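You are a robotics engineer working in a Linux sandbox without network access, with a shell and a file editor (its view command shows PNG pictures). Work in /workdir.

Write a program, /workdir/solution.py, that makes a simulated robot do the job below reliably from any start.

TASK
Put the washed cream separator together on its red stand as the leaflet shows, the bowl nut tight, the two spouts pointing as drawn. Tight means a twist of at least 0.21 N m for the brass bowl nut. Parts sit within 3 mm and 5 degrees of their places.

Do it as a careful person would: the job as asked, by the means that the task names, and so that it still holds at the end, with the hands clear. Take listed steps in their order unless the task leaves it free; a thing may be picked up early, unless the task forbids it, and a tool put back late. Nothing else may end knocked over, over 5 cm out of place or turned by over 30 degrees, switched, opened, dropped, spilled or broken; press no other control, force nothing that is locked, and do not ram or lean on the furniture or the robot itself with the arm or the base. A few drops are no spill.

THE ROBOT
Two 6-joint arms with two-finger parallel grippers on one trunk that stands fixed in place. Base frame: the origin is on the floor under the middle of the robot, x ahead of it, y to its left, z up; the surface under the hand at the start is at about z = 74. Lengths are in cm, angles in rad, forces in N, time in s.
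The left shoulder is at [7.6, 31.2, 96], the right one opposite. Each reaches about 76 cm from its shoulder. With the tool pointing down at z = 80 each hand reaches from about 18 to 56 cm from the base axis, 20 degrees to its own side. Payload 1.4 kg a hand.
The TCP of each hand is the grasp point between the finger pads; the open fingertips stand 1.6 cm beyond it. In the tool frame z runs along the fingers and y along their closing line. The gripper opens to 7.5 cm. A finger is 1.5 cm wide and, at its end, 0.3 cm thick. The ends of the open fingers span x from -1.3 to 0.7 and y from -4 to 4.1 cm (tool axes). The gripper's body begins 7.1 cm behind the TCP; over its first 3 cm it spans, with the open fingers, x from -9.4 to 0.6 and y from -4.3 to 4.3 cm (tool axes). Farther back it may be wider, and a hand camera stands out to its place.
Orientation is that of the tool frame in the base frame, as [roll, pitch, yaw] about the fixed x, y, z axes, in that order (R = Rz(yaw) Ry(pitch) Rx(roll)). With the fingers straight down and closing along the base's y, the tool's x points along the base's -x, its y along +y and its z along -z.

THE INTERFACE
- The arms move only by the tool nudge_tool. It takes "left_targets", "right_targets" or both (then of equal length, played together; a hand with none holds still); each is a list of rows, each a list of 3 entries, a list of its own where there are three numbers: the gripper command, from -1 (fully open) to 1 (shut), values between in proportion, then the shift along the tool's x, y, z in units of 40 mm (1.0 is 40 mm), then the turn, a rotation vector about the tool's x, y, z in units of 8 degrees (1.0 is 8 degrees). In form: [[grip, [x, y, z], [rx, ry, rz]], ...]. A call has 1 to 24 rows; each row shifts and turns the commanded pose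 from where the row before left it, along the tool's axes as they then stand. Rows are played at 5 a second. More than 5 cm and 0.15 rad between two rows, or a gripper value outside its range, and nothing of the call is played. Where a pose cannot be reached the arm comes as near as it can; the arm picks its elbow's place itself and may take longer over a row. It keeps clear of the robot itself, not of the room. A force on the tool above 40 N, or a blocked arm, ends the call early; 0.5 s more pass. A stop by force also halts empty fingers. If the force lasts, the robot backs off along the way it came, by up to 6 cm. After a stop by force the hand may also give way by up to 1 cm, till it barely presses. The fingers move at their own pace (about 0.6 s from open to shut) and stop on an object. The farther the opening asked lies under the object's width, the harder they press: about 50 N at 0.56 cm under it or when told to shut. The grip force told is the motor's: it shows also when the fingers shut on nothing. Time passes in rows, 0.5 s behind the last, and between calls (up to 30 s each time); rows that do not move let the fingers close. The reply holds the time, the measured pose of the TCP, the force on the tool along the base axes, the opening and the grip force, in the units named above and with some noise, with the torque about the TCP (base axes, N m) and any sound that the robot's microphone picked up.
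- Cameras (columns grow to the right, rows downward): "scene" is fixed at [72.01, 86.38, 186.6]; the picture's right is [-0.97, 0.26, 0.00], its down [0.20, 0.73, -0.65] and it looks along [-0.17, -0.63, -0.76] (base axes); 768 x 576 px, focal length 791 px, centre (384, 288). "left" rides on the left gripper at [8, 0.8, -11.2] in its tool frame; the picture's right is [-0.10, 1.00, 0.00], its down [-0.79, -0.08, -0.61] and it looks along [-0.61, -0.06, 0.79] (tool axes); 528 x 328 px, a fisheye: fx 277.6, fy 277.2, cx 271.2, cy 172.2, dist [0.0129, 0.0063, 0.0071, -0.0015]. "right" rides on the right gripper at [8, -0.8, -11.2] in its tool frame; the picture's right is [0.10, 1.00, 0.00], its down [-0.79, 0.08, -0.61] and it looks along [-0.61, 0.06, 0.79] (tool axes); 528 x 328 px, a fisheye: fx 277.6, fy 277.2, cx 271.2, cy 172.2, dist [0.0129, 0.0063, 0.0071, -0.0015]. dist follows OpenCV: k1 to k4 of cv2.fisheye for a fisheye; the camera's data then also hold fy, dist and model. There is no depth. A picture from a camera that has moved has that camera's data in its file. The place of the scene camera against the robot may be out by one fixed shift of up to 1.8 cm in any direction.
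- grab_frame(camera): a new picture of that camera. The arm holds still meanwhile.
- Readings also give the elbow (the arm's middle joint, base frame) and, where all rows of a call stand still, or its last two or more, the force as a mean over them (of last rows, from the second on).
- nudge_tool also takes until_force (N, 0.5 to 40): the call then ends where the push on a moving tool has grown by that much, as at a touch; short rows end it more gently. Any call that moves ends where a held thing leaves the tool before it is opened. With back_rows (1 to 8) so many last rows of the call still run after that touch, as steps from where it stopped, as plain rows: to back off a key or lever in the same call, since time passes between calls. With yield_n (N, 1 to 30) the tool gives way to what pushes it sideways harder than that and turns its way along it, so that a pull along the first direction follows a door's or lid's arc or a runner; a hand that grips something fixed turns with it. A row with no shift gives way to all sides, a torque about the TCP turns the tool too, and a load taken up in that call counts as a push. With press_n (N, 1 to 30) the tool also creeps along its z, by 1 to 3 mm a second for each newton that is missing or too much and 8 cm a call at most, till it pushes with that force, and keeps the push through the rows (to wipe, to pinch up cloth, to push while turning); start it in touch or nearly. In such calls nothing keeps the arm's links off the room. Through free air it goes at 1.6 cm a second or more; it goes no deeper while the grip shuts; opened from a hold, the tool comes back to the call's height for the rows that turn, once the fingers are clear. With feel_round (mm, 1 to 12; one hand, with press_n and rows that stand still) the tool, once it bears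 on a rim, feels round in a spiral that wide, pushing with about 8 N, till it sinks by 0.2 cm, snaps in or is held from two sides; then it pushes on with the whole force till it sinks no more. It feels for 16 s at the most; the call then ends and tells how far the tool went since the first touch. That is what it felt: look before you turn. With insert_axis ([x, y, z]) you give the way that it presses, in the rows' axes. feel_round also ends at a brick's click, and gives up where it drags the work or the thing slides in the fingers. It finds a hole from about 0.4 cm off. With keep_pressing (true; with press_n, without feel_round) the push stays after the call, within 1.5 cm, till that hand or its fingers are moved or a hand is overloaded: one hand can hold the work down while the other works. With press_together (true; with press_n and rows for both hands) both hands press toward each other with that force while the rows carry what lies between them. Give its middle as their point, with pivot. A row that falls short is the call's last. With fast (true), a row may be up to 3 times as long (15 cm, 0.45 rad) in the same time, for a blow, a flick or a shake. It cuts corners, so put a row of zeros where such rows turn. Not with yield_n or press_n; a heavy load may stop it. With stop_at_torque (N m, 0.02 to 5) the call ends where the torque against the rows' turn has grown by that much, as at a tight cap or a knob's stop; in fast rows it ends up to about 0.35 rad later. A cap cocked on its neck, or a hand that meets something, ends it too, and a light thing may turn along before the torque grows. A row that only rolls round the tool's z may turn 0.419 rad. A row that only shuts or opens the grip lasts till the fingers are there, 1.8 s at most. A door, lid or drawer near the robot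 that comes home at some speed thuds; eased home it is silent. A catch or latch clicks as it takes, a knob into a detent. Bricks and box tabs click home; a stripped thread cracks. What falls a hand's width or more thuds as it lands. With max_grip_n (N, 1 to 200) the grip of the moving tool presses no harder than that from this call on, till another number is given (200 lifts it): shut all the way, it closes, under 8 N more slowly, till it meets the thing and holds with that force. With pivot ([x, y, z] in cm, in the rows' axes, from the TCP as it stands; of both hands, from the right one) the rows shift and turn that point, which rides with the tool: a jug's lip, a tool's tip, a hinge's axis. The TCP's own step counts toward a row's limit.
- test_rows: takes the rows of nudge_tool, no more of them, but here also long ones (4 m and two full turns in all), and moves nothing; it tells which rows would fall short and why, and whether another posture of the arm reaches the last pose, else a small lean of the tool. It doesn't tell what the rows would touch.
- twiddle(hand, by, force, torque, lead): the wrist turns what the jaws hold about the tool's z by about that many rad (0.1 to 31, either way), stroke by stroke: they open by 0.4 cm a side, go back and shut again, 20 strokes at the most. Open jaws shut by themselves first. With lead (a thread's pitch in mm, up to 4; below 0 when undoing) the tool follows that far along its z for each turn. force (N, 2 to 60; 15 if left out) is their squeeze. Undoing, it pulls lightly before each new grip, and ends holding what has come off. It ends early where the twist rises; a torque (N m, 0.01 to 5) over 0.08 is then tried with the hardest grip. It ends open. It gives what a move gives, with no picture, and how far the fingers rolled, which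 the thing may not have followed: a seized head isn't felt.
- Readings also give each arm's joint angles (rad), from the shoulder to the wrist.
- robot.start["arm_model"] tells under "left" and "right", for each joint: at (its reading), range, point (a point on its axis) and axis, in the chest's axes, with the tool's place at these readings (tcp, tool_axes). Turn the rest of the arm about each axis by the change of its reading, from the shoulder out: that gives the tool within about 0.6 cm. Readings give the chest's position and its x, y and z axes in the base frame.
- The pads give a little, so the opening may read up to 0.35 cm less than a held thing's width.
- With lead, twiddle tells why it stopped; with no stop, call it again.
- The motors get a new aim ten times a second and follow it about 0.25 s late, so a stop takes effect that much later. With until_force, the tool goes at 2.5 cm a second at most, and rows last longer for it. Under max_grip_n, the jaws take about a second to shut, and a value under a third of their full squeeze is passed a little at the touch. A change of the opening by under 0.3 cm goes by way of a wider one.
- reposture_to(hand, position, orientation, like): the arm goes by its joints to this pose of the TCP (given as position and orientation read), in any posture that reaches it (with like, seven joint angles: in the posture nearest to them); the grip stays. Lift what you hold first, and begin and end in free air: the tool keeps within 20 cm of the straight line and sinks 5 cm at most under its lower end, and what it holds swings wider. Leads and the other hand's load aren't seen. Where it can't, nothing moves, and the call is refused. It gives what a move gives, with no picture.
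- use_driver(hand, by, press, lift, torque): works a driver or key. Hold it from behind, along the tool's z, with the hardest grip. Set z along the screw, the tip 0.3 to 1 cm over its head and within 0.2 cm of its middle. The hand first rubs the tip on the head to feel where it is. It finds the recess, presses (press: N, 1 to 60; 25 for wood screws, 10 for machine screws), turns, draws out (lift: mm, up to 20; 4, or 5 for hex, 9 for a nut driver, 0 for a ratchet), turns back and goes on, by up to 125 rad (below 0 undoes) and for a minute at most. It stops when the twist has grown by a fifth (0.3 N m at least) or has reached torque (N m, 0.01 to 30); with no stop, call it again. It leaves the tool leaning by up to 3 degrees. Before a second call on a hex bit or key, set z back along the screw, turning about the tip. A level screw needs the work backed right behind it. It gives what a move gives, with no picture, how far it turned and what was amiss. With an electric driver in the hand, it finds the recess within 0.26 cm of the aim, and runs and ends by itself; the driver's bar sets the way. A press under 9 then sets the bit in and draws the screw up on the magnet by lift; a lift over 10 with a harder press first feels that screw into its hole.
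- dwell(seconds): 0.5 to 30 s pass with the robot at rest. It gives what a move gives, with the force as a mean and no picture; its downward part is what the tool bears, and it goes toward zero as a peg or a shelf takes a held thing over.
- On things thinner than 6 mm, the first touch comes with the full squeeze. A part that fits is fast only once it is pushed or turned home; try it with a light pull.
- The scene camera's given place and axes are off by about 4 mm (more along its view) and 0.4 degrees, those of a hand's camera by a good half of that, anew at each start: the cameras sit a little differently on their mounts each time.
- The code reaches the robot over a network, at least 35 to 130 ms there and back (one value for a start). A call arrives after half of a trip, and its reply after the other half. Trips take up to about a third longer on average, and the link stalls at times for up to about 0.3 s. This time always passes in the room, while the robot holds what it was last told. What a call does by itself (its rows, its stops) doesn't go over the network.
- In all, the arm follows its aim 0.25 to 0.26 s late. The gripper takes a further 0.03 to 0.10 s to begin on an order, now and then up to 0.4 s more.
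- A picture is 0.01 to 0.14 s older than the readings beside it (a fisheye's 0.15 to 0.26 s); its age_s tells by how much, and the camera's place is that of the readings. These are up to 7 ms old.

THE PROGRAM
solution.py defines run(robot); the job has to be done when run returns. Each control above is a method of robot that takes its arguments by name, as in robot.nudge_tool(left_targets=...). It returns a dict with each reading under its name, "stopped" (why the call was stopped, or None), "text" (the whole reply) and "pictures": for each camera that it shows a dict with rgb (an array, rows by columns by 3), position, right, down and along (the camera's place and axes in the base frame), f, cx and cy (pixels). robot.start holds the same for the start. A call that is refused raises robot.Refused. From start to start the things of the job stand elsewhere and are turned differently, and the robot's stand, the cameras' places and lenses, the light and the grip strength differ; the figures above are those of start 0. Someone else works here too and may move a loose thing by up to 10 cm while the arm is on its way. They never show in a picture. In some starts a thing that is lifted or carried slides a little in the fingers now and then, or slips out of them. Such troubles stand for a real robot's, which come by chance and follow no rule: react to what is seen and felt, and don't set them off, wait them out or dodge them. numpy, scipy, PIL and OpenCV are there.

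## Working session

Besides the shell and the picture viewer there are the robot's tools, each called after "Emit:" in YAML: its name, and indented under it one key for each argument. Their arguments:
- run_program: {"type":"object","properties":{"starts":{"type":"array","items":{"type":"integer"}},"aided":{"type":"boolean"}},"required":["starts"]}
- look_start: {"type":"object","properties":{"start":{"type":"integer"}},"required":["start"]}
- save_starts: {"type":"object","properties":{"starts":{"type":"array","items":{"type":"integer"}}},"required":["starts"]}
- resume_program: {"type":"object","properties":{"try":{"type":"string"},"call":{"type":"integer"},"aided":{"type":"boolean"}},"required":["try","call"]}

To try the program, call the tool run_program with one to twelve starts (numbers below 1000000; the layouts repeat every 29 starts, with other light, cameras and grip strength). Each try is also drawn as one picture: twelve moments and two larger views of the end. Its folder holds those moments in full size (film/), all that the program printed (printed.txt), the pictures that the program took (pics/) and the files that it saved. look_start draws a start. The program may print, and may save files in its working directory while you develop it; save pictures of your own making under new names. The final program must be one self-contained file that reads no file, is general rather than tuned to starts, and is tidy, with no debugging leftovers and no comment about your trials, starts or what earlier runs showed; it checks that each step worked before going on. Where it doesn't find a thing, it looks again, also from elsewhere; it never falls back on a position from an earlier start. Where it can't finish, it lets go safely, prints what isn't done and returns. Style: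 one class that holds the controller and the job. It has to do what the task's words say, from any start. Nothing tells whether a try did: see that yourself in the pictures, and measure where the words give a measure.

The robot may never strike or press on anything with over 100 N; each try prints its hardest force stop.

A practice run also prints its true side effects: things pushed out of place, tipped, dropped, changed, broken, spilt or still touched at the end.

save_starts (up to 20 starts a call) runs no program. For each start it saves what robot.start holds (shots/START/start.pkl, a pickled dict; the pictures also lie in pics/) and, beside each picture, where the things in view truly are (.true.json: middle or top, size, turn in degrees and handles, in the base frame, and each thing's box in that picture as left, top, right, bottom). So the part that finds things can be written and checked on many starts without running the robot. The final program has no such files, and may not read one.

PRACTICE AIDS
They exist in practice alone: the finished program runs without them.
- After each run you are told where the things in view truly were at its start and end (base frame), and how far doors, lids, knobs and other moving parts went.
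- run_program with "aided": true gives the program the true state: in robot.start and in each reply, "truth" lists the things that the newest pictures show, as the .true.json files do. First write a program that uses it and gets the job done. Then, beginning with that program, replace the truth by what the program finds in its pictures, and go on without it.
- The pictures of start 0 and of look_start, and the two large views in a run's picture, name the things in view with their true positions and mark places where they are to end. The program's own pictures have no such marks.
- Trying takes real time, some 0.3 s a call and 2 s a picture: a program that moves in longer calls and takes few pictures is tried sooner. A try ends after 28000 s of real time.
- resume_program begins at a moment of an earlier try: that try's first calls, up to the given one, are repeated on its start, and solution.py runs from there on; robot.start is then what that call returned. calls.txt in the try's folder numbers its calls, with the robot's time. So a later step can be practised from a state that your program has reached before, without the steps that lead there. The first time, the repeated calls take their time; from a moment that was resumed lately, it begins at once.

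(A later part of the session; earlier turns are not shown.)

```bash
cd /workdir/runs; for s in 13 26 10 1 5 8 9 11 14 15 17 19; do echo "== $s"; grep "^END" 030_start$s/trace.txt | grep -E "stand|spout|chamber|tank|plug|float" | cut -c1-150; done; grep -nE "RELAY|DRAG|PLAN float|PRINT" 030_start13/trace.txt | head -30
```

```text
== 13
END stand(57.60 8.16 74.04) yaw179.7±0.5 (0.00 0.00 0.00)
END float(71.64 2.04 74.00) TRUE(0.36 0.06 0.00) tilt0 (14.04 -6.12 -0.04)
END chamber(57.66 8.19 90.40) TRUE(0.34 -0.09 0.00) tilt0 (0.06 0.03 16.36)
END yellow spout(57.62 8.15 87.01) yaw-88.5±0.5 TRUE(0.49 -0.10 -0.01) tilt0 yaw-88.0 (0.01 -0.01 12.97)
END white spout(57.56 8.22 81.02) yaw88.2±0.5 TRUE(0.39 -0.17 -0.02) tilt0 yaw89.0 (-0.04 0.05 6.98)
END tank(70.84 -25.51 74.04) TRUE(0.66 0.01 -0.04) tilt0 (13.24 -33.67 -0.00)
END plug(52.11 20.51 75.51) TRUE(0.29 -0.21 -0.11) tilt0 (-5.49 12.35 1.47)
== 26
END stand(39.87 -35.64 73.99) yaw135.3±0.5 (0.00 0.00 0.00)
END float(39.92 -35.63 91.42) TRUE(-0.22 0.23 -0.02) tilt0 (0.06 0.01 17.43)
END chamber(39.70 -35.61 90.40) TRUE(-0.00 0.21 0.00) tilt0 (-0.16 0.03 16.40)
END yellow spout(39.84 -35.65 86.97) yaw-134.9±0.5 TRUE(-0.22 0.36 0.03) tilt0 yaw-135.0 (-0.03 -0.01 12.98)
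END white spout(39.86 -35.58 80.99) yaw45.3±0.5 TRUE(-0.27 0.27 0.01) tilt0 yaw45.0 (-0.01 0.05 7.00)
END plug(39.90 -35.61 94.40) TRUE(-0.20 0.31 -0.00) tilt0 (0.04 0.03 20.41)
END tank(39.90 -35.56 93.43) TRUE(-0.30 0.26 -0.03) tilt0 (0.03 0.08 19.44)
== 10
END stand(52.92 8.14 74.00) yaw-179.9±0.5 (0.00 0.00 0.00)
END float(53.04 8.25 91.54) (0.12 0.11 17.54)
END yellow spout(52.97 8.11 87.00) yaw-91.9±0.5 TRUE(0.03 -0.06 0.00) tilt0 yaw-92.0 (0.05 -0.03 13.00)
END white spout(53.05 8.13 81.00) yaw90.0±0.5 TRUE(0.05 -0.08 -0.00) tilt0 yaw90.0 (0.12 -0.01 7.01)
END plug(52.76 8.13 94.51) TRUE(0.04 -0.13 -0.11) tilt0 (-0.16 -0.01 20.52)
END chamber(52.90 8.04 90.38) TRUE(-0.00 -0.04 0.02) tilt0 (-0.02 -0.10 16.39)
END tank(52.80 8.14 93.43) TRUE(0.10 -0.14 -0.03) tilt0 (-0.12 0.01 19.44)
== 1
END stand(47.70 3.10 73.99) yaw179.0±0.5 (0.00 0.00 0.00)
END chamber(47.70 3.04 90.36) TRUE(0.30 -0.14 0.04) tilt0 (-0.00 -0.07 16.38)
END float(47.77 2.86 91.25) (0.07 -0.24 17.27)
END yellow spout(47.67 3.09 86.98) yaw-91.4±0.5 TRUE(0.28 -0.24 0.02) tilt0 yaw-91.0 (-0.03 -0.01 13.00)
END white spout(47.70 3.12 80.96) yaw88.6±0.5 TRUE(0.25 -0.17 0.04) tilt0 yaw89.0 (-0.00 0.02 6.98)
END plug(47.78 3.01 94.48) TRUE(0.42 -0.11 -0.08) tilt0 (0.08 -0.09 20.49)
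END tank(47.72 2.99 93.55) TRUE(0.38 0.01 -0.15) tilt0 (0.01 -0.11 19.56)
== 5
END stand(48.59 2.59 74.00) yaw-179.6±0.5 (0.00 0.00 0.00)
END chamber(48.69 2.57 90.42) TRUE(-0.59 0.33 -0.02) tilt0 (0.10 -0.02 16.42)
END yellow spout(48.66 2.44 87.03) yaw-88.9±0.6 TRUE(-0.65 0.51 -0.03) tilt0 yaw-88.0 (0.07 -0.15 13.03)
END white spout(48.58 2.57 81.02) yaw88.8±0.5 TRUE(-0.53 0.28 -0.02) tilt0 yaw89.0 (-0.01 -0.01 7.02)
END plug(48.69 2.45 94.55) TRUE(-0.59 0.25 -0.15) tilt0 (0.10 -0.14 20.55)
END tank(48.68 2.51 93.48) TRUE(-0.58 0.29 -0.08) tilt0 (0.09 -0.08 19.48)
END float(48.59 2.63 91.37) (0.01 0.05 17.37)
== 8
END stand(58.22 7.99 74.02) yaw-179.4±0.5 (0.00 0.00 0.00)
END float(58.02 7.89 91.35) (-0.20 -0.10 17.33)
END chamber(58.25 7.93 90.41) TRUE(-0.25 0.07 -0.01) tilt0 (0.03 -0.05 16.39)
END yellow spout(58.26 7.89 86.99) yaw-88.2±0.5 TRUE(-0.26 -0.05 0.01) tilt0 yaw-86.0 (0.04 -0.10 12.97)
END white spout(58.28 7.87 81.02) yaw90.9±0.5 TRUE(-0.23 0.08 -0.02) tilt0 yaw91.0 (0.06 -0.12 7.00)
END plug(58.14 7.92 94.44) TRUE(-0.24 0.08 -0.04) tilt0 (-0.07 -0.06 20.42)
END tank(58.19 7.97 93.43) TRUE(-0.19 0.03 -0.03) tilt0 (-0.03 -0.01 19.41)
== 9
END stand(53.29 -6.85 74.00) yaw-179.9±0.5 (0.00 0.00 0.00)
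END chamber(53.17 -6.97 90.41) TRUE(-0.37 -0.03 -0.01) tilt0 (-0.12 -0.12 16.41)
END float(53.35 -7.03 91.35) TRUE(-0.75 0.13 0.05) tilt0 (0.06 -0.18 17.35)
END yellow spout(53.22 -6.98 87.01) yaw-89.8±0.5 TRUE(-0.37 -0.17 -0.01) tilt0 yaw-89.0 (-0.07 -0.14 13.01)
END white spout(53.25 -6.93 81.02) yaw90.9±0.5 TRUE(-0.35 -0.22 -0.02) tilt0 yaw90.0 (-0.04 -0.08 7.02)
END plug(53.07 -6.71 94.51) TRUE(-0.27 -0.29 -0.11) tilt0 (-0.22 0.14 20.51)
END tank(53.04 -6.68 93.50) TRUE(-0.24 -0.22 -0.10) tilt0 (-0.25 0.17 19.50)
== 11
END stand(52.96 3.01 74.00) yaw-179.8±0.5 (0.00 0.00 0.00)
END chamber(52.96 2.70 90.40) TRUE(-0.06 0.10 -0.00) tilt0 (0.00 -0.31 16.40)
END yellow spout(53.00 2.79 87.02) yaw-89.0±0.5 TRUE(-0.10 -0.04 -0.02) tilt0 yaw-88.0 (0.04 -0.22 13.02)
END white spout(53.00 2.84 81.02) yaw90.9±0.5 TRUE(0.05 0.02 -0.02) tilt0 yaw91.0 (0.03 -0.17 7.02)
END float(53.08 2.85 91.36) (0.11 -0.16 17.36)
END tank(52.92 2.88 93.46) TRUE(-0.02 0.02 -0.06) tilt0 (-0.04 -0.13 19.46)
END plug(52.93 2.85 94.49) TRUE(-0.03 0.05 -0.09) tilt0 (-0.03 -0.16 20.49)
== 14
END stand(52.60 -12.32 74.01) yaw-179.6±0.5 (0.00 0.00 0.00)
END float(52.56 -12.26 91.19) (-0.03 0.07 17.18)
END chamber(52.57 -12.28 90.41) TRUE(0.33 0.28 -0.01) tilt0 (-0.03 0.05 16.40)
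END yellow spout(52.60 -12.32 87.01) yaw-88.8±0.5 TRUE(0.35 0.47 -0.01) tilt0 yaw-87.0 (-0.00 0.00 13.00)
END white spout(52.63 -12.25 81.00) yaw91.0±0.5 TRUE(0.42 0.30 -0.00) tilt0 yaw91.0 (0.03 0.07 7.00)
END plug(52.65 -12.45 94.44) TRUE(0.45 0.35 -0.04) tilt0 (0.06 -0.12 20.44)
END tank(52.61 -12.40 93.44) TRUE(0.39 0.30 -0.04) tilt0 (0.01 -0.07 19.43)
== 15
END stand(52.71 3.31 74.00) yaw179.8±0.5 (0.00 0.00 0.00)
END chamber(52.76 3.28 90.42) TRUE(0.34 -0.28 -0.02) tilt0 (0.05 -0.03 16.42)
END float(52.89 3.37 91.38) (0.18 0.05 17.38)
END tank(52.65 3.42 93.46) TRUE(0.35 -0.42 -0.06) tilt0 (-0.05 0.11 19.47)
END plug(52.59 3.38 94.50) TRUE(0.31 -0.38 -0.10) tilt0 (-0.11 0.06 20.50)
END yellow spout(52.73 3.28 87.01) yaw-90.6±0.6 TRUE(0.32 -0.43 -0.01) tilt0 yaw-89.0 (0.02 -0.04 13.01)
END white spout(52.67 3.28 81.00) yaw86.1±0.5 TRUE(0.33 -0.32 -0.00) tilt0 yaw86.0 (-0.03 -0.03 7.00)
== 17
END stand(53.91 2.05 74.01) yaw-179.6±0.5 (0.00 0.00 0.00)
END float(53.82 2.00 91.49) (-0.08 -0.05 17.48)
END chamber(53.84 1.82 90.43) TRUE(-0.94 0.98 -0.03) tilt0 (-0.07 -0.23 16.42)
END yellow spout(53.80 1.96 87.06) yaw-88.9±0.5 TRUE(-0.95 0.89 -0.06) tilt0 yaw-89.0 (-0.10 -0.09 13.06)
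END white spout(53.88 1.93 81.05) yaw90.0±0.5 TRUE(-0.88 0.92 -0.05) tilt0 yaw90.0 (-0.02 -0.11 7.04)
END plug(53.89 1.79 94.52) TRUE(-0.89 0.91 -0.12) tilt0 (-0.01 -0.25 20.51)
END tank(53.86 1.86 93.47) TRUE(-0.86 0.84 -0.07) tilt0 (-0.04 -0.19 19.46)
== 19
END stand(52.90 2.56 74.01) yaw-179.4±0.5 (0.00 0.00 0.00)
END float(53.02 2.48 91.30) (0.12 -0.08 17.29)
END yellow spout(52.89 2.51 86.96) yaw-89.1±0.5 TRUE(0.06 0.34 0.04) tilt0 yaw-89.0 (-0.01 -0.05 12.95)
END chamber(52.98 2.60 90.33) TRUE(-0.08 0.30 0.07) tilt0 (0.08 0.04 16.32)
END white spout(52.90 2.51 80.98) yaw91.2±0.5 TRUE(0.10 0.34 0.02) tilt0 yaw92.0 (-0.00 -0.05 6.97)
END tank(52.89 2.52 93.34) TRUE(0.11 0.48 0.06) tilt0 (-0.01 -0.04 19.33)
END plug(52.91 2.57 94.42) TRUE(0.09 0.33 -0.02) tilt0 (0.00 0.01 20.41)
45:PLAN float right cost 24.41 tilt 63 askew -6 floor 0.8 (-0.7 -0.0 2.0) 0.8s
47:RELAY float 10 cost 25.3 (37 -10 74) 19s
48:DRAG right risk 1.19 tilt 63
57:PLAN float right cost 21.13 tilt 60 askew 4 floor 0.8 (-0.8 -0.0 2.1) 0.6s
59:RELAY float 10 cost 24.5 (47 -1 74) 9s
60:DRAG right risk 0.94 tilt 63
69:PLAN float right cost 20.42 tilt 60 askew 4 floor 0.8 (-0.8 -0.0 2.1) 0.3s
71:RELAY float 10 cost 25.1 (47 -1 74) 9s
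72:DRAG right risk 0.91 tilt 63
81:PLAN float right cost 23.50 tilt 60 askew 4 floor 0.8 (-0.8 -0.0 2.1) 0.4s
83:RELAY float 10 cost 25.7 (47 -1 74) 5s
84:DRAG right risk 1.04 tilt 63
701:PRINT Trying again: the white spout points another way than it seemed.
914:PLAN float left cost 24.82 tilt 65 askew 33 floor 0.8 (-0.7 -0.0 2.0) 0.3s
916:RELAY float 10 cost 25.7 (49 -6 74) 5s
917:PLAN float left cost 24.83 tilt 65 askew 33 floor 0.8 (-0.7 -0.0 2.0) 0.1s
918:PRINT Trying again: no hand can reach the float.
919:PLAN float left cost 24.83 tilt 65 askew 33 floor 0.8 (-0.7 -0.0 2.0) 0.2s
921:RELAY float 10 cost 25.7 (49 -6 74) 8s
922:PLAN float left cost 24.84 tilt 65 askew 33 floor 0.8 (-0.7 -0.0 2.0) 0.1s
923:PRINT Trying again: no hand can reach the float.
924:PLAN float left cost 24.84 tilt 65 askew 33 floor 0.8 (-0.7 -0.0 2.0) 0.2s
926:RELAY float 10 cost 25.7 (49 -6 74) 5s
927:PLAN float left cost 24.84 tilt 65 askew 33 floor 0.8 (-0.7 -0.0 2.0) 0.1s
928:PRINT Trying again: no hand can reach the float.
929:PLAN float left cost 24.84 tilt 65 askew 33 floor 0.8 (-0.7 -0.0 2.0) 0.1s
931:RELAY float 10 cost 25.7 (49 -6 74) 4s
932:PLAN float left cost 24.85 tilt 65 askew 33 floor 0.8 (-0.7 -0.0 2.0) 0.1s
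933:PRINT Trying again: no hand can reach the float.
934:PLAN float left cost 24.85 tilt 65 askew 33 floor 0.8 (-0.7 -0.0 2.0) 0.1s
```

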